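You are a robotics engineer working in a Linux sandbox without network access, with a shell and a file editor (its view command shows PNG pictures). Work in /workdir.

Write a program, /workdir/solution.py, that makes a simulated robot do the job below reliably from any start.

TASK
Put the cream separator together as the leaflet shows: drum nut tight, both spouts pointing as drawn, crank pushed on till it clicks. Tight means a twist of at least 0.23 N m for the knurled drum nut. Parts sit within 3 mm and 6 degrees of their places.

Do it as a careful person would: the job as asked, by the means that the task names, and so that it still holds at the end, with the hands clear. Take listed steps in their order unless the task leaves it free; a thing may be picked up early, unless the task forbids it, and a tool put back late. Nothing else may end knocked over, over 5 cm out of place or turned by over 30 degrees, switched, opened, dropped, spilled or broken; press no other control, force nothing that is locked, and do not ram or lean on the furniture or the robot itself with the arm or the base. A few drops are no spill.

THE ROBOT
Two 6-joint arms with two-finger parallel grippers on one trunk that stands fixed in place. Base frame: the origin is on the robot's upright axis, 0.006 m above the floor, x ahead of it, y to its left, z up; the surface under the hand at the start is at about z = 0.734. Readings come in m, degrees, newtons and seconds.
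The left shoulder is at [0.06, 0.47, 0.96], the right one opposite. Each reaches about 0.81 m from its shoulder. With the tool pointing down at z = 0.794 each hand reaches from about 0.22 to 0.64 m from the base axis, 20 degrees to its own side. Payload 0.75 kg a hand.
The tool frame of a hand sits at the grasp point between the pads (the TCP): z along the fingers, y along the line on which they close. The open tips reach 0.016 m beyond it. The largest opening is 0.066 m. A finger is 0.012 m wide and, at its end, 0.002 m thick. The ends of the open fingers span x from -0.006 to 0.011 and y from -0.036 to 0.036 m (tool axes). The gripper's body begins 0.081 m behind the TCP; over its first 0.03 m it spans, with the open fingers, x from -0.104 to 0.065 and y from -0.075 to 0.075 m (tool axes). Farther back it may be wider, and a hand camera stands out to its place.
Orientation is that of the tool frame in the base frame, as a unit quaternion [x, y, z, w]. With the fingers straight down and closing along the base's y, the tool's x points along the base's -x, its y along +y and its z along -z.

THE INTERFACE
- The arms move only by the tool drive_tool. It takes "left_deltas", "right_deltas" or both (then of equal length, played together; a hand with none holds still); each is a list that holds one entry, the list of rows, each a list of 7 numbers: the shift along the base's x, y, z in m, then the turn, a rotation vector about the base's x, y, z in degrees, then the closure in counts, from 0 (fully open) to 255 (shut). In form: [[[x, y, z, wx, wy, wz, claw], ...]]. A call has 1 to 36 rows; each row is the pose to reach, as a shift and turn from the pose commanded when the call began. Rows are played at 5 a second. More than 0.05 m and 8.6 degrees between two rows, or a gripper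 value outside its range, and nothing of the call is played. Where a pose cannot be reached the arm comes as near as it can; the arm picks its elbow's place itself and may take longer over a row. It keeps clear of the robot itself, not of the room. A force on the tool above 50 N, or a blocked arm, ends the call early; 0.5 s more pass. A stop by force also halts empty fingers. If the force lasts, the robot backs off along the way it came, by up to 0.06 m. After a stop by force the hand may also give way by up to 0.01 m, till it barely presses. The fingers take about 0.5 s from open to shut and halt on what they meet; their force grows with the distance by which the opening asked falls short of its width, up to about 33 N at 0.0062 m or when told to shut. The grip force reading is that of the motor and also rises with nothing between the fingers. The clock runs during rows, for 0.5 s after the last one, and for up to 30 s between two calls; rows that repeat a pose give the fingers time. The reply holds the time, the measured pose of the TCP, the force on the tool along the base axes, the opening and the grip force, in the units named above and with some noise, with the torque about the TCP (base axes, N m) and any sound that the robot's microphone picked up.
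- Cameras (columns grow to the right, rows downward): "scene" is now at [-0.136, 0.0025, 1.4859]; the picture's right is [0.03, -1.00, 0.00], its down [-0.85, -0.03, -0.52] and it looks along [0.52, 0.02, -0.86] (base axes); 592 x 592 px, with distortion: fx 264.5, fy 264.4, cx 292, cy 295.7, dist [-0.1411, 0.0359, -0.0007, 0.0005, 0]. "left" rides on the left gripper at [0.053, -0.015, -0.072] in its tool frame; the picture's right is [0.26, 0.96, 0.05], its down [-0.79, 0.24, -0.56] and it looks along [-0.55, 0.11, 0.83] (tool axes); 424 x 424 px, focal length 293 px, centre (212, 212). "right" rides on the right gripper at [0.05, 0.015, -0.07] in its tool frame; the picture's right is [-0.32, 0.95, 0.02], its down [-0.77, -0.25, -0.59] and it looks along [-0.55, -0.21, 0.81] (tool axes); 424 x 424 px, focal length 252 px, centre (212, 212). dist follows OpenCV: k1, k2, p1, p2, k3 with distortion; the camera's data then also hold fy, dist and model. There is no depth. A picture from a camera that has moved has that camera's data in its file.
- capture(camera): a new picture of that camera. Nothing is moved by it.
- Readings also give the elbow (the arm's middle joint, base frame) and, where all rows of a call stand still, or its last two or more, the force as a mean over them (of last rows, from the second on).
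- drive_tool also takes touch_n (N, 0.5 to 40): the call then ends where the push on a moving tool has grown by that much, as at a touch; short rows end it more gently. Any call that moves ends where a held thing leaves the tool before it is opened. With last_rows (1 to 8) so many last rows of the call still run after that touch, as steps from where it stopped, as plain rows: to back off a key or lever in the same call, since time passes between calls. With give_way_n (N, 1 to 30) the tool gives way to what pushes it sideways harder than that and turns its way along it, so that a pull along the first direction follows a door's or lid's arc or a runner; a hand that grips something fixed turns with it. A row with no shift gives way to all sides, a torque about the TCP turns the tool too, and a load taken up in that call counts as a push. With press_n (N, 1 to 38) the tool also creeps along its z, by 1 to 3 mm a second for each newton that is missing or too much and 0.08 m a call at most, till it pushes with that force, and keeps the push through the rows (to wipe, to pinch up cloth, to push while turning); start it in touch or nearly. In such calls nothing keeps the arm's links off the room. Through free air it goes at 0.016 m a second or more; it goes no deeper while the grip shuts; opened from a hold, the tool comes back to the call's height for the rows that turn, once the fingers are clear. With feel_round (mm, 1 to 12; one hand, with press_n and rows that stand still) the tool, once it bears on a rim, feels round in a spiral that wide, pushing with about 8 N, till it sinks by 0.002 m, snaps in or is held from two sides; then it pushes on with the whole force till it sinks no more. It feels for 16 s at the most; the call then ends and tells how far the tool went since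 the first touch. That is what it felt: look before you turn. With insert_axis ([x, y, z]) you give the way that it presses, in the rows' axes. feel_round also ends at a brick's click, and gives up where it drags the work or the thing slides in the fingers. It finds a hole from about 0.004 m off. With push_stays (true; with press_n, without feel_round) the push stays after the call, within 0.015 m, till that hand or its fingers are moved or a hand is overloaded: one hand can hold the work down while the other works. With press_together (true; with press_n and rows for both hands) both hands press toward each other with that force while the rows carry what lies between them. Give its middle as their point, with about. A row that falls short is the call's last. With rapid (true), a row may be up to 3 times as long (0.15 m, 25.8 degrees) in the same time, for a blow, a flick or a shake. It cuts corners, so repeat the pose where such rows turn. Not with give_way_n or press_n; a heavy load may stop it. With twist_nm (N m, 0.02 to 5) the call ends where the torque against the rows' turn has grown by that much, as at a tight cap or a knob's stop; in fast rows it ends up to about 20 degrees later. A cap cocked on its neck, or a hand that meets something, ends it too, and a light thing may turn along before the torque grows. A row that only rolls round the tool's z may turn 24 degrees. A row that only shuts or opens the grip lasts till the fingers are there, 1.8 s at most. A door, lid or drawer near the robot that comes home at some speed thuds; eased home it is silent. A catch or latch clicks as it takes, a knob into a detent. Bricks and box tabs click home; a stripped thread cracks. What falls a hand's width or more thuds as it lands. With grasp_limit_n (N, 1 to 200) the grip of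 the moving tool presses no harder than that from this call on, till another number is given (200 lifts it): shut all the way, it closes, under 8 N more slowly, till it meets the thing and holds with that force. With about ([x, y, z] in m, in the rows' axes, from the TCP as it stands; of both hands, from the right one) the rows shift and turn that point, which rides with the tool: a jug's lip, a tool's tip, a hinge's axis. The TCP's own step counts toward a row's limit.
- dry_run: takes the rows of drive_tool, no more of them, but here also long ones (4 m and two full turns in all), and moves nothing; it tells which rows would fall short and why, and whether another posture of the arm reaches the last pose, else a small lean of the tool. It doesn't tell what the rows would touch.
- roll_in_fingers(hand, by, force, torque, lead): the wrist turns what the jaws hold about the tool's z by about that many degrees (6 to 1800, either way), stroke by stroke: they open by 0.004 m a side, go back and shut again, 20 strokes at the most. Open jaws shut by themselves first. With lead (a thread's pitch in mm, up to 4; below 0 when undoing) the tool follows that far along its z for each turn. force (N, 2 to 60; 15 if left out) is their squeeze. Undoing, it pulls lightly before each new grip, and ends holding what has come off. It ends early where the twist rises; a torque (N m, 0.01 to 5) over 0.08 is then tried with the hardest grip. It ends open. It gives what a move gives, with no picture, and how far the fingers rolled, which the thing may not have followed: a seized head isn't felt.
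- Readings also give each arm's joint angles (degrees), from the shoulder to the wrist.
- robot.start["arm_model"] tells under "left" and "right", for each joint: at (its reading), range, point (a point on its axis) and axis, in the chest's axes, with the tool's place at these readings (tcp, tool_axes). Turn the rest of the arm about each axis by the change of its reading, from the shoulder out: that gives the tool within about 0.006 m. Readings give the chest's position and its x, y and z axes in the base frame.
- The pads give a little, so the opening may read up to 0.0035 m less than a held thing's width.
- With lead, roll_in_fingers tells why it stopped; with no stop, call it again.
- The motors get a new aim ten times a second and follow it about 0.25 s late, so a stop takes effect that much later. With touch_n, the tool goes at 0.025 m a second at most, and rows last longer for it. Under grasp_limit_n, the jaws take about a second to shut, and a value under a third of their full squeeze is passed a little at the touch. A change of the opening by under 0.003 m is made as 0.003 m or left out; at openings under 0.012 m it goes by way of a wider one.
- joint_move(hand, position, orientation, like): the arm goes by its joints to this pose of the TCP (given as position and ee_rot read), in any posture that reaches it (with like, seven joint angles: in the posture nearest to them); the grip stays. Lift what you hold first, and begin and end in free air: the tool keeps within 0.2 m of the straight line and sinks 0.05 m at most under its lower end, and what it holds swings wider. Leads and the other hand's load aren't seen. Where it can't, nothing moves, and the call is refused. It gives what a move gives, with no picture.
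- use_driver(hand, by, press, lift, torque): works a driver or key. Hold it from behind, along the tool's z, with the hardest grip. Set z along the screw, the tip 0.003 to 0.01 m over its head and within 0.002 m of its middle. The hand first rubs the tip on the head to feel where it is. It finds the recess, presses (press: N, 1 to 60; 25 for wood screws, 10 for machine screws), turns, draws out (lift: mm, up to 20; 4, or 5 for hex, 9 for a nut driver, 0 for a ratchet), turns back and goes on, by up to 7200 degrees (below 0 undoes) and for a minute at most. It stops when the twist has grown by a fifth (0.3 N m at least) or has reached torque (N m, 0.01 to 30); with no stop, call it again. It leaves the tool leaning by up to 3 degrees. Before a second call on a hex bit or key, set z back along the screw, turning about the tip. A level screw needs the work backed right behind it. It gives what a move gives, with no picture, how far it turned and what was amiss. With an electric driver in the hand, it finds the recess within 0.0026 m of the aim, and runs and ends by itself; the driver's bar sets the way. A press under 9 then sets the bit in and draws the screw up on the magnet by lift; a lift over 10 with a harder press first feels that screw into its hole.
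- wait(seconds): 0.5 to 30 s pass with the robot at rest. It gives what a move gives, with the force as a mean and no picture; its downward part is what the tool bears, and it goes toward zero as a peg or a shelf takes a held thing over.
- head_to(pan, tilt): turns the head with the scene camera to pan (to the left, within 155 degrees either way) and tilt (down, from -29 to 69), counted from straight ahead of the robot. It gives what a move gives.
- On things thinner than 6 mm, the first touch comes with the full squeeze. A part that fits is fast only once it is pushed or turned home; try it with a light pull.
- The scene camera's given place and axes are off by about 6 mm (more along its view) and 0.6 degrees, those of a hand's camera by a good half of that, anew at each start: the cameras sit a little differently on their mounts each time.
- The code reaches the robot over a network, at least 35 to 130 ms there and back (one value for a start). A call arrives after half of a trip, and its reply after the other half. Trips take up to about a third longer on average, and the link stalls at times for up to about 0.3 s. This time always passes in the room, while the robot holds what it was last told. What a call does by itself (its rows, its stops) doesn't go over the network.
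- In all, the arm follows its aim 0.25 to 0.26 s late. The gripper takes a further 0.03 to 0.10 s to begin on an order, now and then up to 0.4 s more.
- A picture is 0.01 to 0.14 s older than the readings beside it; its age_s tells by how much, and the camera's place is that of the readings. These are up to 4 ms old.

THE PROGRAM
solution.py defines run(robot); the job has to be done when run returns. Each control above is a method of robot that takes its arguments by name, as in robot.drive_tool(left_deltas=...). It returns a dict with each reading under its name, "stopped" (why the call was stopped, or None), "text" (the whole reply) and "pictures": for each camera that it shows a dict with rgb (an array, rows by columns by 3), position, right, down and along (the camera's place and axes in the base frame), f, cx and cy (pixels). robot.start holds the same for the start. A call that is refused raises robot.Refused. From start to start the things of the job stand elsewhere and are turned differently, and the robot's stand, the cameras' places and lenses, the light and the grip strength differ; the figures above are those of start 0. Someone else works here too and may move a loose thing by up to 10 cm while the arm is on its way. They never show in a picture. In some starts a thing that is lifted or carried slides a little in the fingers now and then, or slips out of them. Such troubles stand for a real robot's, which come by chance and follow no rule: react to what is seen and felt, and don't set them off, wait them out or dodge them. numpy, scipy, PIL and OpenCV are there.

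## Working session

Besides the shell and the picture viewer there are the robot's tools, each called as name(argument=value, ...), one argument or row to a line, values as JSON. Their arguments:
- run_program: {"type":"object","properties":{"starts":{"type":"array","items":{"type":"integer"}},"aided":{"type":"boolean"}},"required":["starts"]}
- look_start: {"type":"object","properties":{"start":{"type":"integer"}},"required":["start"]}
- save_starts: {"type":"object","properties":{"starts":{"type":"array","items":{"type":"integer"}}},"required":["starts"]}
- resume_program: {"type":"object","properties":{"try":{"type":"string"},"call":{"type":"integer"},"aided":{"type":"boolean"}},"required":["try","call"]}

Start 0 reads:
time_s: 0.0
left_position: [0.3131, 0.1672, 1.1151]
left_ee_rot: [0.001, 1.0, 0.005, -0.003]
left_force: [0.7, -0.2, 0.8]
left_ft_torque: [0.03, -0.02, 0.01]
left_opening: 0.0659
left_grasp_force: 0.1
left_joint angles: [50.2, 8.7, 0.0, 68.3, 0.0, 103.7, 50.0]
left_elbow: [0.127, 0.3901, 1.247]
right_position: [0.2742, -0.0948, 1.1142]
right_ee_rot: [0.0, 1.0, -0.007, -0.004]
right_force: [0.3, 0.0, -0.6]
right_ft_torque: [0.02, -0.06, 0.0]
right_opening: 0.0659
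right_grasp_force: 0.0
right_joint angles: [60.3, 17.8, 0.0, 55.5, 0.0, 107.6, 60.2]
right_elbow: [0.1329, -0.3409, 1.2279]
chest position: [0.0, -0.0001, 0.9599]
chest axes: [[1.0, -0.0005, 0.0], [0.0005, 1.0, 0.0], [0.0, 0.0, 1.0]]
head pan, tilt: [2.0, 58.8]
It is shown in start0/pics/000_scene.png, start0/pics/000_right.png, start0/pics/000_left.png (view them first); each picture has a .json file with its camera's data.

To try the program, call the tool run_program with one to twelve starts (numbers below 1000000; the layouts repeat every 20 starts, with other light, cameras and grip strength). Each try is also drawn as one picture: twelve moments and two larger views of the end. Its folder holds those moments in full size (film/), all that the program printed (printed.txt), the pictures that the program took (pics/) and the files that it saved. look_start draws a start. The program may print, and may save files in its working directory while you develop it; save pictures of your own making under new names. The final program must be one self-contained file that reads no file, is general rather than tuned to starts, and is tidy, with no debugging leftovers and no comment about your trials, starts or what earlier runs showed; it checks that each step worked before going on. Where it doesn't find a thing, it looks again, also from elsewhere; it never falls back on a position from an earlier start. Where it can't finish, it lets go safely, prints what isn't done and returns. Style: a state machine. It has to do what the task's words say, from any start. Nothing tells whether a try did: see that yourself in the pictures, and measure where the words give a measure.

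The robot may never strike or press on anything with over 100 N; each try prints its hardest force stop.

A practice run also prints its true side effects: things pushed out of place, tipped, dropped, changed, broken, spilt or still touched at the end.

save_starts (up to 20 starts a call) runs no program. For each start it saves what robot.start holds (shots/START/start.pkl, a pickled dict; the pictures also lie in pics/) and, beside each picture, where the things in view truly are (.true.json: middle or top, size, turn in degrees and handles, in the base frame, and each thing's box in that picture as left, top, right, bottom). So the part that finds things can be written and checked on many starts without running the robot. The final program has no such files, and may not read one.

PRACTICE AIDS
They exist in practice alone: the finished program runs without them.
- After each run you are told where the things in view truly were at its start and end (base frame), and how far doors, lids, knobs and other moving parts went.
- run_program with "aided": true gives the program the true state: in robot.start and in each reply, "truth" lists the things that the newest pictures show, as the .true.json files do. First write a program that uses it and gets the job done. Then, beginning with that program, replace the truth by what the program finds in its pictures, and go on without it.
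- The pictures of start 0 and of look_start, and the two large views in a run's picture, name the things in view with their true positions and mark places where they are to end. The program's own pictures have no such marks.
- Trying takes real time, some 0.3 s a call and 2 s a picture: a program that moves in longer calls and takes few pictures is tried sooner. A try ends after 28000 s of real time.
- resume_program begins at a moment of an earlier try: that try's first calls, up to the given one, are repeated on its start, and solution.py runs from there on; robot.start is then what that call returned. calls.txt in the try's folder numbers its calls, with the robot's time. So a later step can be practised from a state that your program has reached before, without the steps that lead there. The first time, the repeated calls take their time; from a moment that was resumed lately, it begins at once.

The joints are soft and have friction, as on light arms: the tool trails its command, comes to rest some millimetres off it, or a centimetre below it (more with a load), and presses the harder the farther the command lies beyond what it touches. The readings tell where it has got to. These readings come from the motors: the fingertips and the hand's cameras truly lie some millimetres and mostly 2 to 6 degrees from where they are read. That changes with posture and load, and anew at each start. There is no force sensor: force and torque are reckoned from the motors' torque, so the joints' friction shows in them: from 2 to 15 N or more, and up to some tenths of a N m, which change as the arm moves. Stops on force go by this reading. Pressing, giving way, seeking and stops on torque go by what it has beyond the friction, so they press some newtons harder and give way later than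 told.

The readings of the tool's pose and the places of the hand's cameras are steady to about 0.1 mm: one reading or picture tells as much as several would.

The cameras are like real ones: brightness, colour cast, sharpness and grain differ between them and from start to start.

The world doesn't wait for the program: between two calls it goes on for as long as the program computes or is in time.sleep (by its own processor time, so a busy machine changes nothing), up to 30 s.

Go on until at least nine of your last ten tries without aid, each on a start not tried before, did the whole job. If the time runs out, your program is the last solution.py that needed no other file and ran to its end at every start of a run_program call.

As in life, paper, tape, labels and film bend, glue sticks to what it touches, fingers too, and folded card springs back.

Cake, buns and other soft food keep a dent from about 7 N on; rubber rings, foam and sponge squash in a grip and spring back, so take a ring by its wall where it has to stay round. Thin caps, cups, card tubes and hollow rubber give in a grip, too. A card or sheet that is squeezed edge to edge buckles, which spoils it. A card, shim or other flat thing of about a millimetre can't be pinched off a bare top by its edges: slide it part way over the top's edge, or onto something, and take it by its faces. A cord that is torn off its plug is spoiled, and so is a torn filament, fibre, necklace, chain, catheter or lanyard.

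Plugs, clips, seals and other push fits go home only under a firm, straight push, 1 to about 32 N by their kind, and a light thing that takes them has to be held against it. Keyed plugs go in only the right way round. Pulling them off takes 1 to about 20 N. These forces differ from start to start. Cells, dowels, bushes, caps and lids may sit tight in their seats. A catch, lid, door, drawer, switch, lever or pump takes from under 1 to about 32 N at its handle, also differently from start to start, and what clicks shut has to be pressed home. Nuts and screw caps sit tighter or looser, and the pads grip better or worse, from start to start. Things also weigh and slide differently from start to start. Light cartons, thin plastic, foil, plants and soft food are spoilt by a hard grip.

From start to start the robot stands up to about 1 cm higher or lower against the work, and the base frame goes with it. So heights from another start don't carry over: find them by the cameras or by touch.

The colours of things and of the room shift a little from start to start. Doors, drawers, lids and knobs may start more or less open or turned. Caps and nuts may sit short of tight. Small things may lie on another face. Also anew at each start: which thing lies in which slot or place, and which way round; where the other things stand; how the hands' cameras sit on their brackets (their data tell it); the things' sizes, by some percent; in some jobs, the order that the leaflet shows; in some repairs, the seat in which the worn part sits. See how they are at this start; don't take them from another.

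```bash
cd /workdir && ls -laR . | head -50 && cat start0/pics/*.json && nproc && free -g
```

```text
.:
total 16
drwxr-xr-x  4 agent agent 4096 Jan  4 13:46 .
drwxr-xr-x 22 root  root  4096 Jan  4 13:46 ..
drwxr-xr-x  2 agent agent 4096 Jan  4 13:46 pics
drwxr-xr-x  3 agent agent 4096 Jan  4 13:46 start0

./pics:
total 8
drwxr-xr-x 2 agent agent 4096 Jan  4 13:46 .
drwxr-xr-x 4 agent agent 4096 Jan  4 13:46 ..

./start0:
total 12
drwxr-xr-x 3 agent agent 4096 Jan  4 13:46 .
drwxr-xr-x 4 agent agent 4096 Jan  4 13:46 ..
drwxr-xr-x 2 agent agent 4096 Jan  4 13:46 pics

./start0/pics:
total 972
drwxr-xr-x 2 agent agent   4096 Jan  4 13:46 .
drwxr-xr-x 3 agent agent   4096 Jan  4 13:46 ..
-rw-r--r-- 1 agent agent    198 Jan  1  1970 000_left.json
-rw-r--r-- 1 agent agent 274314 Jan  1  1970 000_left.png
-rw-r--r-- 1 agent agent    199 Jan  1  1970 000_right.json
-rw-r--r-- 1 agent agent 264051 Jan  1  1970 000_right.png
-rw-r--r-- 1 agent agent    276 Jan  1  1970 000_scene.json
-rw-r--r-- 1 agent agent 432696 Jan  1  1970 000_scene.png
{"position": [0.2606, 0.1522, 1.1871], "right": [-0.2577, 0.9655, -0.0367], "down": [0.7984, 0.2342, 0.5548], "along": [0.5442, 0.1135, -0.8313], "f": 293.4, "cx": 212.0, "cy": 212.0, "age_s": 0.03}{"position": [0.2244, -0.0777, 1.1844], "right": [0.32, 0.9466, -0.0387], "down": [0.7737, -0.2376, 0.5872], "along": [0.5467, -0.2178, -0.8085], "f": 252.3, "cx": 212.0, "cy": 212.0, "age_s": 0.022}{"position": [-0.136, 0.0025, 1.4859], "right": [0.034, -0.9994, 0.0], "down": [-0.8549, -0.0291, -0.5179], "along": [0.5176, 0.0176, -0.8554], "f": 264.5, "cx": 292.0, "cy": 295.7, "fy": 264.4, "dist": [-0.1411, 0.0359, -0.0007, 0.0005, 0], "model": "radial", "age_s": 0.026}2
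               total        used        free      shared  buff/cache   available
Mem:               3           0           3           0           0           3
Swap:              0           0           0
```

View /workdir/start0/pics/000_scene.png

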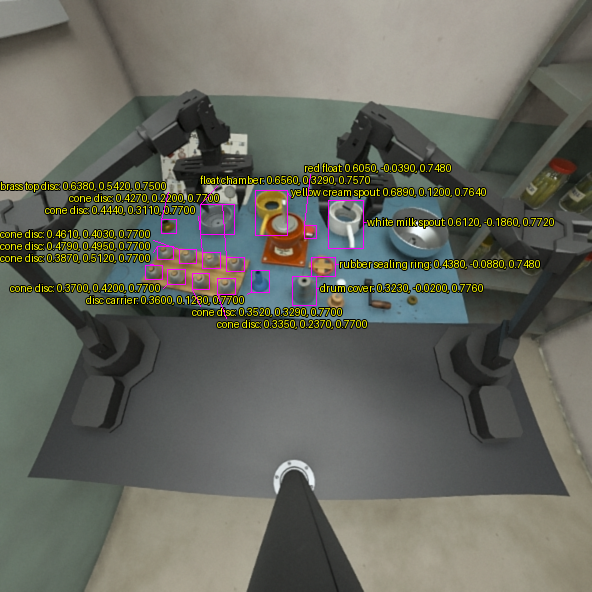

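View /workdir/start0/pics/000_right.png

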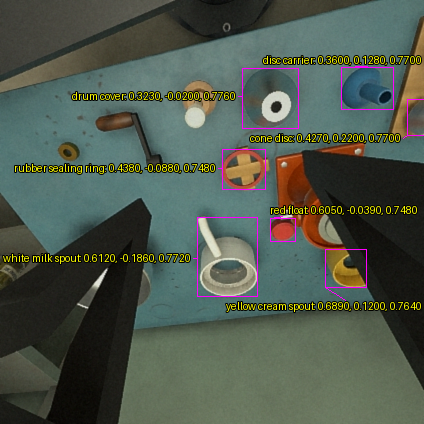

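View /workdir/start0/pics/000_left.png

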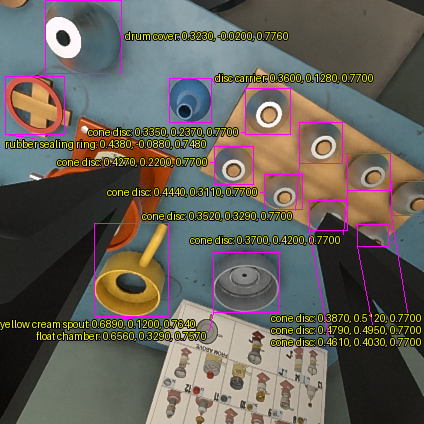

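save_starts(
  starts=[0,1,2,3,4,5,6,7,8,9,10,11,12,13,14,15,16,17,18,19],
)

```text
shots/0: start.pkl, pics/000_scene.true.json, pics/000_right.true.json, pics/000_left.true.json
shots/1: start.pkl, pics/000_scene.true.json, pics/000_right.true.json, pics/000_left.true.json
shots/2: start.pkl, pics/000_scene.true.json, pics/000_right.true.json, pics/000_left.true.json
shots/3: start.pkl, pics/000_scene.true.json, pics/000_right.true.json, pics/000_left.true.json
shots/4: start.pkl, pics/000_scene.true.json, pics/000_right.true.json, pics/000_left.true.json
shots/5: start.pkl, pics/000_scene.true.json, pics/000_right.true.json, pics/000_left.true.json
shots/6: start.pkl, pics/000_scene.true.json, pics/000_right.true.json, pics/000_left.true.json
shots/7: start.pkl, pics/000_scene.true.json, pics/000_right.true.json, pics/000_left.true.json
shots/8: start.pkl, pics/000_scene.true.json, pics/000_right.true.json, pics/000_left.true.json
shots/9: start.pkl, pics/000_scene.true.json, pics/000_right.true.json, pics/000_left.true.json
shots/10: start.pkl, pics/000_scene.true.json, pics/000_right.true.json, pics/000_left.true.json
shots/11: start.pkl, pics/000_scene.true.json, pics/000_right.true.json, pics/000_left.true.json
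shots/12: start.pkl, pics/000_scene.true.json, pics/000_right.true.json, pics/000_left.true.json
shots/13: start.pkl, pics/000_scene.true.json, pics/000_right.true.json, pics/000_left.true.json
shots/14: start.pkl, pics/000_scene.true.json, pics/000_right.true.json, pics/000_left.true.json
shots/15: start.pkl, pics/000_scene.true.json, pics/000_right.true.json, pics/000_left.true.json
shots/16: start.pkl, pics/000_scene.true.json, pics/000_right.true.json, pics/000_left.true.json
shots/17: start.pkl, pics/000_scene.true.json, pics/000_right.true.json, pics/000_left.true.json
shots/18: start.pkl, pics/000_scene.true.json, pics/000_right.true.json, pics/000_left.true.json
shots/19: start.pkl, pics/000_scene.true.json, pics/000_right.true.json, pics/000_left.true.json
```

look_start(
  start=1,
)

```text
time_s: 0.0
left_position: [0.2971, 0.1938, 1.1237]
left_ee_rot: [0.0, 1.0, 0.004, -0.003]
left_force: [-0.1, -0.4, -0.3]
left_ft_torque: [-0.02, 0.01, -0.05]
left_opening: 0.0661
left_grasp_force: 0.2
left_joint angles: [49.4, 2.7, 0.0, 74.4, 0.0, 103.5, 49.3]
left_elbow: [0.1077, 0.4139, 1.257]
right_position: [0.2861, -0.0515, 1.1218]
right_ee_rot: [0.0, 1.0, -0.007, -0.003]
right_force: [0.1, 0.5, 0.2]
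right_ft_torque: [0.02, -0.01, 0.0]
right_opening: 0.0661
right_grasp_force: 0.1
right_joint angles: [61.6, 33.9, 0.0, 27.1, 0.0, 120.0, 61.5]
right_elbow: [0.1631, -0.2789, 1.176]
chest position: [0.0, 0.0002, 0.9598]
chest axes: [[1.0, 0.0, 0.0], [0.0, 1.0, 0.0], [0.0, 0.0, 1.0]]
head pan, tilt: [5.1, 57.0]
pictures: runs/002_start1/pics/000_scene.png, runs/002_start1/pics/000_right.png, runs/002_start1/pics/000_left.png
```

```bash
cd /workdir && cat shots/0/pics/000_scene.true.json; echo; python3 -c "
import pickle
d=pickle.load(open('shots/0/start.pkl','rb'))
for k,v in d.items():
    if k=='pictures':
        for c,p in v.items():
            print(c,{a:(b.shape if hasattr(b,'shape') else b) for a,b in p.items()})
    else: print(k,repr(v))
"; python3 -c "import sys,cv2,scipy,numpy;print(sys.version,cv2.__version__,scipy.__version__,numpy.__version__)"; pip list 2>/dev/null; which gcc g++ cc
```

```text
{"time_s": 0.0, "things": [{"name": "rubber sealing ring", "centre": [0.438, -0.088, 0.748], "size": [0.083, 0.083, 0.004], "yaw": -91.0, "tilt": 0, "foot_top_z": [0.746, 0.75], "box": [311, 257, 335, 276]}, {"name": "disc carrier", "centre": [0.36, 0.128, 0.77], "size": [0.061, 0.061, 0.071], "yaw": 91.0, "tilt": 0, "foot_top_z": [0.734, 0.805], "box": [251, 270, 269, 292]}, {"name": "cone disc", "centre": [0.387, 0.512, 0.77], "size": [0.061, 0.06, 0.02], "yaw": -84.0, "tilt": 0, "foot_top_z": [0.76, 0.78], "box": [145, 265, 162, 279]}, {"name": "cone disc", "centre": [0.37, 0.42, 0.77], "size": [0.061, 0.06, 0.02], "yaw": 137.0, "tilt": 0, "foot_top_z": [0.76, 0.78], "box": [167, 269, 185, 284]}, {"name": "cone disc", "centre": [0.352, 0.329, 0.77], "size": [0.061, 0.06, 0.02], "yaw": 3.0, "tilt": 0, "foot_top_z": [0.76, 0.78], "box": [192, 273, 209, 289]}, {"name":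 "cone disc", "centre": [0.335, 0.237, 0.77], "size": [0.061, 0.06, 0.02], "yaw": 117.0, "tilt": 0, "foot_top_z": [0.76, 0.78], "box": [217, 278, 235, 294]}, {"name": "cone disc", "centre": [0.479, 0.495, 0.77], "size": [0.061, 0.06, 0.02], "yaw": -18.0, "tilt": 0, "foot_top_z": [0.76, 0.78], "box": [157, 246, 173, 259]}, {"name": "cone disc", "centre": [0.461, 0.403, 0.77], "size": [0.061, 0.06, 0.02], "yaw": 150.0, "tilt": 0, "foot_top_z": [0.76, 0.78], "box": [179, 249, 196, 263]}, {"name": "cone disc", "centre": [0.444, 0.311, 0.77], "size": [0.061, 0.06, 0.02], "yaw": 107.0, "tilt": 0, "foot_top_z": [0.76, 0.78], "box": [202, 252, 220, 268]}, {"name": "cone disc", "centre": [0.427, 0.22, 0.77], "size": [0.061, 0.06, 0.02], "yaw": -35.0, "tilt": 0, "foot_top_z": [0.76, 0.78], "box": [226, 257, 244, 271]}, {"name": "brass top disc", "centre": [0.638, 0.542, 0.75], "size": [0.061, 0.06, 0.031], "yaw": 89.0, "tilt": 0, "foot_top_z": [0.734, 0.766], "box": [161, 219, 176, 233]}, {"name": "drum cover", "centre": [0.323, -0.02, 0.776], "size": [0.08, 0.078, 0.083], "yaw": 165.0, "tilt": 0, "foot_top_z": [0.735, 0.817], "box": [292, 276, 316, 305]}, {"name": "white milk spout", "centre": [0.612, -0.186, 0.772], "size": [0.131, 0.222, 0.074], "yaw": -84.0, "tilt": 0, "foot_top_z": [0.734, 0.809], "box": [328, 200, 363, 248]}, {"name": "yellow cream spout", "centre": [0.689, 0.12, 0.764], "size": [0.131, 0.222, 0.059], "yaw": -102.0, "tilt": 0, "foot_top_z": [0.734, 0.794], "box": [255, 190, 287, 235]}, {"name": "float chamber", "centre": [0.656, 0.329, 0.757], "size": [0.131, 0.131, 0.045], "yaw": 38.0, "tilt": 0, "foot_top_z": [0.734, 0.779], "box": [200, 204, 234, 234]}, {"name": "red float", "centre": [0.605, -0.039, 0.748], "size": [0.051, 0.051, 0.026], "yaw": -45.0, "tilt":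 0, "foot_top_z": [0.734, 0.761], "box": [304, 225, 316, 238]}]}
stopped None
text 'time_s: 0.0\nleft_position: [0.3131, 0.1672, 1.1151]\nleft_ee_rot: [0.001, 1.0, 0.005, -0.003]\nleft_force: [0.7, -0.2, 0.8]\nleft_ft_torque: [0.03, -0.02, 0.01]\nleft_opening: 0.0659\nleft_grasp_force: 0.1\nleft_joint angles: [50.2, 8.7, 0.0, 68.3, 0.0, 103.7, 50.0]\nleft_elbow: [0.127, 0.3901, 1.247]\nright_position: [0.2742, -0.0948, 1.1142]\nright_ee_rot: [0.0, 1.0, -0.007, -0.004]\nright_force: [0.3, 0.0, -0.6]\nright_ft_torque: [0.02, -0.06, 0.0]\nright_opening: 0.0659\nright_grasp_force: 0.0\nright_joint angles: [60.3, 17.8, 0.0, 55.5, 0.0, 107.6, 60.2]\nright_elbow: [0.1329, -0.3409, 1.2279]\nchest position: [0.0, -0.0001, 0.9599]\nchest axes: [[1.0, -0.0005, 0.0], [0.0005, 1.0, 0.0], [0.0, 0.0, 1.0]]\nhead pan, tilt: [2.0, 58.8]'
time_s 0.0
left_position [0.3131, 0.1672, 1.1151]
left_ee_rot [0.001, 1.0, 0.005, -0.003]
left_force [0.7, -0.2, 0.8]
left_ft_torque [0.03, -0.02, 0.01]
left_opening 0.0659
left_grasp_force 0.1
left_joint angles [50.2, 8.7, 0.0, 68.3, 0.0, 103.7, 50.0]
left_elbow [0.127, 0.3901, 1.247]
right_position [0.2742, -0.0948, 1.1142]
right_ee_rot [0.0, 1.0, -0.007, -0.004]
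right_force [0.3, 0.0, -0.6]
right_ft_torque [0.02, -0.06, 0.0]
right_opening 0.0659
right_grasp_force 0.0
right_joint angles [60.3, 17.8, 0.0, 55.5, 0.0, 107.6, 60.2]
right_elbow [0.1329, -0.3409, 1.2279]
chest position [0.0, -0.0001, 0.9599]
chest axes [[1.0, -0.0005, 0.0], [0.0005, 1.0, 0.0], [0.0, 0.0, 1.0]]
head pan, tilt [2.0, 58.8]
scene {'position': (3,), 'right': (3,), 'down': (3,), 'along': (3,), 'f': 264.5, 'cx': 292.0, 'cy': 295.7, 'fy': 264.4, 'dist': (5,), 'model': 'radial', 'age_s': 0.026, 'rgb': (592, 592, 3)}
right {'position': (3,), 'right': (3,), 'down': (3,), 'along': (3,), 'f': 252.3, 'cx': 212.0, 'cy': 212.0, 'age_s': 0.022, 'rgb': (424, 424, 3)}
left {'position': (3,), 'right': (3,), 'down': (3,), 'along': (3,), 'f': 293.4, 'cx': 212.0, 'cy': 212.0, 'age_s': 0.03, 'rgb': (424, 424, 3)}
arm_model {'left': {'at': [50.16, 8.74, 0.0, 68.27, -0.05, 103.68, 50.04], 'range': [[-175.0, 175.0], [-104.0, 70.0], [0.0, 0.0], [2.0, 178.0], [-175.0, 175.0], [-105.0, 126.0], [-175.0, 175.0]], 'point': [[0.06, 0.47, -0.0481], [0.06, 0.47, 0.0], [0.06, 0.47, 0.0], [0.1269, 0.3898, 0.2875], [0.2518, 0.2402, 0.3324], [0.3142, 0.1653, 0.3549], [0.3134, 0.1664, 0.2501]], 'axis': [[0.0, 0.0, -1.0], [0.7679, 0.6406, 0.0], [0.0, 0.0, 0.0], [0.7679, 0.6406, 0.0], [-0.6242, 0.7482, -0.2247], [0.7677, 0.6408, 0.0008], [0.0071, -0.0098, 0.9999]], 'slides': [False, False, False, False, False, False, False], 'tcp': [0.3128, 0.1673, 0.1552], 'tool_axes': [[-1.0, 0.001, 0.0063], [0.0011, 1.0, 0.0098], [-0.0063, 0.0098, -0.9999]]}, 'right': {'at': [60.27, 17.75, 0.0, 55.52, 0.03, 107.64, 60.2], 'range': [[-175.0, 175.0], [-104.0, 70.0], [0.0, 0.0], [2.0, 178.0], [-175.0, 175.0], [-105.0, 126.0], [-175.0, 175.0]], 'point': [[0.06, -0.47, -0.048], [0.06, -0.47, 0.0], [0.06, -0.47, 0.0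], [0.1335, -0.3413, 0.2676], [0.2285, -0.175, 0.3251], [0.276, -0.0918, 0.3539], [0.2751, -0.0933, 0.2492]], 'axis': [[0.0, 0.0, 1.0], [-0.8684, 0.4959, 0.0], [0.0, 0.0, 0.0], [-0.8684, 0.4959, 0.0], [0.4749, 0.8316, 0.2879], [-0.8684, 0.4958, 0.0005], [-0.0083, -0.0135, -0.9999]], 'slides': [False, False, False, False, False, False, False], 'tcp': [0.2744, -0.0945, 0.1542], 'tool_axes': [[-1.0, -0.0006, 0.0075], [-0.0007, 0.9999, -0.0135], [-0.0075, -0.0135, -0.9999]]}}
3.13.15 (main, Aug  5 2026, 12:25:43) [GCC 15.3.0] 4.12.0 1.16.1 2.3.5which: no gcc in (/usr/local/sbin:/usr/local/bin:/usr/sbin:/usr/bin:/sbin:/bin)
which: no g++ in (/usr/local/sbin:/usr/local/bin:/usr/sbin:/usr/bin:/sbin:/bin)
which: no cc in (/usr/local/sbin:/usr/local/bin:/usr/sbin:/usr/bin:/sbin:/bin)
```

View /workdir/runs/002_start1/pics/000_scene.png

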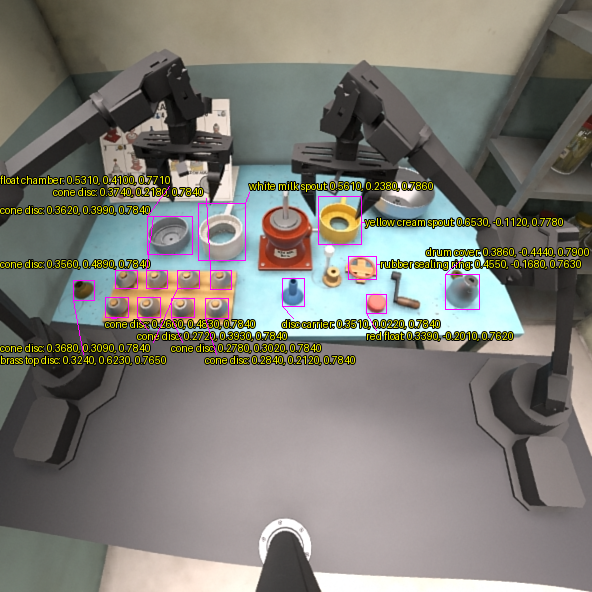

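```bash
cd /workdir && mkdir -p tmp && cat > mont.py <<'E'
import pickle,cv2,numpy as np,json
ims=[]
for s in range(20):
    d=pickle.load(open(f'shots/{s}/start.pkl','rb'))
    p=d['pictures']['scene']
    print(s,p['rgb'].shape,p['f'],np.round(p['position'],3),d['head pan, tilt'],[ (d['pictures'][c]['rgb'].shape[0],d['pictures'][c]['f']) for c in ('left','right')],p.get('dist'))
    im=p['rgb'][60:380,40:560]
    ims.append(cv2.resize(im,None,fx=1.8,fy=1.8,interpolation=cv2.INTER_CUBIC))
for k in range(5):
    m=np.vstack([np.hstack(ims[4*k:4*k+2]),np.hstack(ims[4*k+2:4*k+4])])
    cv2.imwrite(f'tmp/m{k}.png',m[...,::-1])
E
python3 mont.py; python3 - <<'E'
import json,collections
for s in range(20):
    names=collections.Counter()
    for c in ('scene','left','right'):
        t=json.load(open(f'/workdir/shots/{s}/pics/000_{c}.true.json'))
        if c=='scene': print(s,list(t.keys()),[(x['name'][:8],x['size']) for x in {y['name']:y for y in t['things']}.values()])
E
```

```text
0 (592, 592, 3) 264.5 [-0.136  0.002  1.486] [2.0, 58.8] [(424, 293.4), (424, 252.3)] [-0.1411  0.0359 -0.0007  0.0005  0.    ]
1 (592, 592, 3) 326.6 [-0.134  0.006  1.488] [5.1, 57.0] [(424, 290.3), (424, 270.2)] [-0.1509  0.0399  0.0006  0.0005  0.    ]
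2 (592, 592, 3) 336.9 [-1.310e-01  1.000e-03  1.491e+00] [0.9, 54.6] [(424, 253.4), (424, 250.4)] [-0.0802  0.0252 -0.0002 -0.0006  0.    ]
3 (592, 592, 3) 278.3 [-0.12   0.003  1.507] [1.9, 43.7] [(424, 266.7), (424, 296.1)] [-0.08    0.0214 -0.0001 -0.0001  0.    ]
4 (592, 592, 3) 299.3 [-0.13  -0.008  1.493] [-6.2, 53.3] [(424, 300.1), (424, 272.4)] [-0.1009  0.0234  0.0009 -0.001   0.    ]
5 (592, 592, 3) 289.7 [-0.136  0.014  1.488] [10.9, 57.3] [(424, 307.7), (424, 306.4)] [-0.0943  0.0283  0.0009  0.0011  0.    ]
6 (592, 592, 3) 328.9 [-0.131  0.018  1.495] [13.6, 52.2] [(424, 253.5), (424, 261.9)] [-0.1114  0.0187 -0.0007  0.0003  0.    ]
7 (592, 592, 3) 295.9 [-0.135  0.006  1.487] [4.6, 58.0] [(424, 273.3), (424, 284.8)] [-0.0767  0.0135  0.0003  0.0013  0.    ]
8 (592, 592, 3) 267.1 [-0.126 -0.002  1.498] [-1.6, 50.1] [(424, 284.0), (424, 260.9)] [-0.0735  0.0131 -0.0015  0.002   0.    ]
9 (592, 592, 3) 265.5 [-0.126  0.014  1.499] [10.2, 49.0] [(424, 287.5), (424, 291.8)] [-0.0826  0.0351 -0.001   0.0004  0.    ]
10 (592, 592, 3) 366.3 [-0.13   0.014  1.494] [10.7, 52.3] [(424, 260.9), (424, 282.7)] [-1.141e-01  2.350e-02 -1.600e-03  1.000e-04  0.000e+00]
11 (592, 592, 3) 285.3 [-0.126  0.01   1.499] [7.3, 49.1] [(424, 300.8), (424, 303.0)] [-0.1478  0.0412 -0.0004 -0.0007  0.    ]
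12 (592, 592, 3) 419.3 [-0.119  0.008  1.51 ] [4.9, 41.4] [(424, 262.0), (424, 252.3)] [-0.1486  0.0056  0.0007  0.0006  0.    ]
13 (592, 592, 3) 250.9 [-0.125  0.01   1.5  ] [6.8, 48.1] [(424, 296.8), (424, 288.7)] [-0.0954  0.0249  0.0007  0.001   0.    ]
14 (592, 592, 3) 331.2 [-0.124  0.018  1.504] [12.3, 45.8] [(424, 254.5), (424, 256.9)] [-0.1066  0.0155 -0.0014 -0.0008  0.    ]
15 (592, 592, 3) 276.0 [-0.135  0.002  1.487] [1.5, 57.9] [(424, 270.2), (424, 296.6)] [-0.1151  0.0251  0.0007  0.      0.    ]
16 (592, 592, 3) 299.0 [-0.126  0.005  1.498] [3.3, 49.5] [(424, 303.0), (424, 263.5)] [-0.0726  0.0207  0.001  -0.0007  0.    ]
17 (592, 592, 3) 330.4 [-0.121 -0.005  1.507] [-3.3, 43.8] [(424, 296.5), (424, 252.7)] [-0.1071  0.0298 -0.0006  0.0009  0.    ]
18 (592, 592, 3) 293.2 [-0.132  0.006  1.491] [4.4, 55.1] [(424, 255.9), (424, 302.5)] [-0.0865  0.0251  0.0001 -0.0011  0.    ]
19 (592, 592, 3) 317.0 [-0.134  0.004  1.488] [2.8, 56.9] [(424, 300.5), (424, 286.9)] [-0.1396  0.0356 -0.0014  0.0002  0.    ]
0 ['time_s', 'things'] [('rubber s', [0.083, 0.083, 0.004]), ('disc car', [0.061, 0.061, 0.071]), ('cone dis', [0.061, 0.06, 0.02]), ('brass to', [0.061, 0.06, 0.031]), ('drum cov', [0.08, 0.078, 0.083]), ('white mi', [0.131, 0.222, 0.074]), ('yellow c', [0.131, 0.222, 0.059]), ('float ch', [0.131, 0.131, 0.045]), ('red floa', [0.051, 0.051, 0.026])]
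1 ['time_s', 'things'] [('rubber s', [0.08, 0.08, 0.004]), ('disc car', [0.06, 0.06, 0.069]), ('cone dis', [0.06, 0.058, 0.019]), ('brass to', [0.06, 0.058, 0.03]), ('drum cov', [0.078, 0.076, 0.08]), ('white mi', [0.127, 0.215, 0.072]), ('yellow c', [0.127, 0.215, 0.057]), ('float ch', [0.127, 0.127, 0.043]), ('red floa', [0.049, 0.049, 0.026])]
2 ['time_s', 'things'] [('rubber s', [0.076, 0.076, 0.004]), ('disc car', [0.057, 0.057, 0.066]), ('cone dis', [0.057, 0.055, 0.018]), ('brass to', [0.057, 0.055, 0.029]), ('drum cov', [0.074, 0.072, 0.076]), ('white mi', [0.121, 0.205, 0.068]), ('yellow c', [0.121, 0.205, 0.055]), ('float ch', [0.121, 0.121, 0.041]), ('red floa', [0.047, 0.047, 0.024])]
3 ['time_s', 'things'] [('rubber s', [0.079, 0.079, 0.004]), ('disc car', [0.059, 0.059, 0.068]), ('cone dis', [0.059, 0.057, 0.019]), ('brass to', [0.059, 0.057, 0.03]), ('drum cov', [0.077, 0.075, 0.079]), ('white mi', [0.125, 0.212, 0.071]), ('yellow c', [0.125, 0.212, 0.057]), ('float ch', [0.125, 0.125, 0.043]), ('red floa', [0.049, 0.049, 0.025])]
4 ['time_s', 'things'] [('rubber s', [0.075, 0.075, 0.004]), ('disc car', [0.056, 0.056, 0.064]), ('cone dis', [0.056, 0.054, 0.018]), ('brass to', [0.056, 0.054, 0.028]), ('drum cov', [0.073, 0.071, 0.075]), ('white mi', [0.118, 0.201, 0.067]), ('yellow c', [0.118, 0.201, 0.054]), ('float ch', [0.118, 0.118, 0.04]), ('red floa', [0.046, 0.046, 0.024])]
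5 ['time_s', 'things'] [('rubber s', [0.073, 0.073, 0.004]), ('disc car', [0.054, 0.054, 0.063]), ('cone dis', [0.054, 0.053, 0.017]), ('brass to', [0.054, 0.053, 0.028]), ('drum cov', [0.071, 0.069, 0.073]), ('white mi', [0.116, 0.196, 0.066]), ('yellow c', [0.116, 0.196, 0.052]), ('float ch', [0.116, 0.116, 0.039]), ('red floa', [0.045, 0.045, 0.023])]
6 ['time_s', 'things'] [('rubber s', [0.076, 0.076, 0.004]), ('disc car', [0.057, 0.057, 0.065]), ('cone dis', [0.057, 0.055, 0.018]), ('brass to', [0.057, 0.055, 0.029]), ('drum cov', [0.074, 0.072, 0.076]), ('white mi', [0.12, 0.204, 0.068]), ('yellow c', [0.12, 0.204, 0.055]), ('float ch', [0.12, 0.12, 0.041]), ('red floa', [0.047, 0.047, 0.024])]
7 ['time_s', 'things'] [('rubber s', [0.074, 0.074, 0.004]), ('disc car', [0.055, 0.055, 0.064]), ('cone dis', [0.055, 0.054, 0.018]), ('brass to', [0.055, 0.054, 0.028]), ('drum cov', [0.072, 0.07, 0.074]), ('white mi', [0.117, 0.199, 0.067]), ('yellow c', [0.117, 0.199, 0.053]), ('float ch', [0.117, 0.117, 0.04]), ('milk tan', [0.19, 0.187, 0.088])]
8 ['time_s', 'things'] [('rubber s', [0.081, 0.081, 0.004]), ('disc car', [0.06, 0.06, 0.07]), ('cone dis', [0.06, 0.059, 0.019]), ('brass to', [0.06, 0.059, 0.031]), ('drum cov', [0.079, 0.077, 0.081]), ('white mi', [0.129, 0.218, 0.073]), ('yellow c', [0.129, 0.218, 0.058]), ('float ch', [0.129, 0.129, 0.044]), ('red floa', [0.05, 0.05, 0.026])]
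9 ['time_s', 'things'] [('rubber s', [0.074, 0.074, 0.004]), ('disc car', [0.055, 0.055, 0.063]), ('cone dis', [0.055, 0.053, 0.017]), ('brass to', [0.055, 0.053, 0.028]), ('drum cov', [0.072, 0.07, 0.074]), ('white mi', [0.116, 0.197, 0.066]), ('yellow c', [0.116, 0.197, 0.053]), ('float ch', [0.116, 0.116, 0.04]), ('red floa', [0.045, 0.045, 0.024])]
10 ['time_s', 'things'] [('rubber s', [0.08, 0.08, 0.004]), ('disc car', [0.06, 0.06, 0.069]), ('cone dis', [0.06, 0.058, 0.019]), ('brass to', [0.06, 0.058, 0.03]), ('drum cov', [0.078, 0.076, 0.08]), ('white mi', [0.127, 0.215, 0.072]), ('yellow c', [0.127, 0.215, 0.058]), ('float ch', [0.127, 0.127, 0.043]), ('red floa', [0.049, 0.049, 0.026])]
11 ['time_s', 'things'] [('rubber s', [0.077, 0.077, 0.004]), ('disc car', [0.057, 0.057, 0.066]), ('cone dis', [0.057, 0.056, 0.018]), ('brass to', [0.057, 0.056, 0.029]), ('drum cov', [0.075, 0.073, 0.077]), ('white mi', [0.122, 0.207, 0.069]), ('yellow c', [0.122, 0.207, 0.055]), ('float ch', [0.122, 0.122, 0.042]), ('red floa', [0.048, 0.048, 0.025])]
12 ['time_s', 'things'] [('rubber s', [0.078, 0.078, 0.004]), ('disc car', [0.058, 0.058, 0.067]), ('cone dis', [0.058, 0.056, 0.018]), ('brass to', [0.058, 0.056, 0.029]), ('drum cov', [0.076, 0.074, 0.078]), ('white mi', [0.123, 0.208, 0.07]), ('yellow c', [0.123, 0.208, 0.056]), ('float ch', [0.123, 0.123, 0.042]), ('red floa', [0.048, 0.048, 0.025])]
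13 ['time_s', 'things'] [('rubber s', [0.082, 0.082, 0.004]), ('disc car', [0.061, 0.061, 0.071]), ('cone dis', [0.061, 0.06, 0.02]), ('brass to', [0.061, 0.06, 0.031]), ('drum cov', [0.08, 0.078, 0.082]), ('white mi', [0.13, 0.221, 0.074]), ('yellow c', [0.13, 0.221, 0.059]), ('float ch', [0.13, 0.13, 0.044]), ('red floa', [0.051, 0.051, 0.026])]
14 ['time_s', 'things'] [('rubber s', [0.076, 0.076, 0.004]), ('disc car', [0.056, 0.056, 0.065]), ('cone dis', [0.056, 0.055, 0.018]), ('brass to', [0.056, 0.055, 0.029]), ('drum cov', [0.074, 0.072, 0.076]), ('white mi', [0.12, 0.203, 0.068]), ('yellow c', [0.12, 0.203, 0.054]), ('float ch', [0.12, 0.12, 0.041]), ('red floa', [0.047, 0.047, 0.024])]
15 ['time_s', 'things'] [('rubber s', [0.074, 0.074, 0.004]), ('disc car', [0.055, 0.055, 0.063]), ('cone dis', [0.055, 0.054, 0.018]), ('brass to', [0.055, 0.054, 0.028]), ('drum cov', [0.072, 0.07, 0.074]), ('white mi', [0.117, 0.198, 0.066]), ('yellow c', [0.117, 0.198, 0.053]), ('float ch', [0.117, 0.117, 0.04]), ('red floa', [0.045, 0.045, 0.024])]
16 ['time_s', 'things'] [('rubber s', [0.078, 0.078, 0.004]), ('disc car', [0.058, 0.058, 0.067]), ('cone dis', [0.058, 0.057, 0.019]), ('brass to', [0.058, 0.057, 0.03]), ('drum cov', [0.076, 0.074, 0.078]), ('white mi', [0.124, 0.21, 0.07]), ('yellow c', [0.124, 0.21, 0.056]), ('float ch', [0.124, 0.124, 0.042]), ('red floa', [0.048, 0.048, 0.025])]
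17 ['time_s', 'things'] [('rubber s', [0.078, 0.078, 0.004]), ('disc car', [0.058, 0.058, 0.067]), ('cone dis', [0.058, 0.057, 0.019]), ('brass to', [0.058, 0.057, 0.03]), ('drum cov', [0.076, 0.074, 0.078]), ('white mi', [0.124, 0.21, 0.07]), ('yellow c', [0.124, 0.21, 0.056]), ('float ch', [0.124, 0.124, 0.042]), ('red floa', [0.048, 0.048, 0.025])]
18 ['time_s', 'things'] [('rubber s', [0.072, 0.072, 0.004]), ('disc car', [0.054, 0.054, 0.062]), ('cone dis', [0.054, 0.052, 0.017]), ('brass to', [0.054, 0.052, 0.027]), ('drum cov', [0.07, 0.069, 0.072]), ('white mi', [0.114, 0.194, 0.065]), ('yellow c', [0.114, 0.194, 0.052]), ('float ch', [0.114, 0.114, 0.039]), ('red floa', [0.045, 0.045, 0.023])]
19 ['time_s', 'things'] [('rubber s', [0.078, 0.078, 0.004]), ('disc car', [0.058, 0.058, 0.067]), ('cone dis', [0.058, 0.057, 0.019]), ('brass to', [0.058, 0.057, 0.03]), ('drum cov', [0.076, 0.074, 0.078]), ('white mi', [0.124, 0.21, 0.07]), ('yellow c', [0.124, 0.21, 0.056]), ('float ch', [0.124, 0.124, 0.042]), ('red floa', [0.048, 0.048, 0.025])]
```

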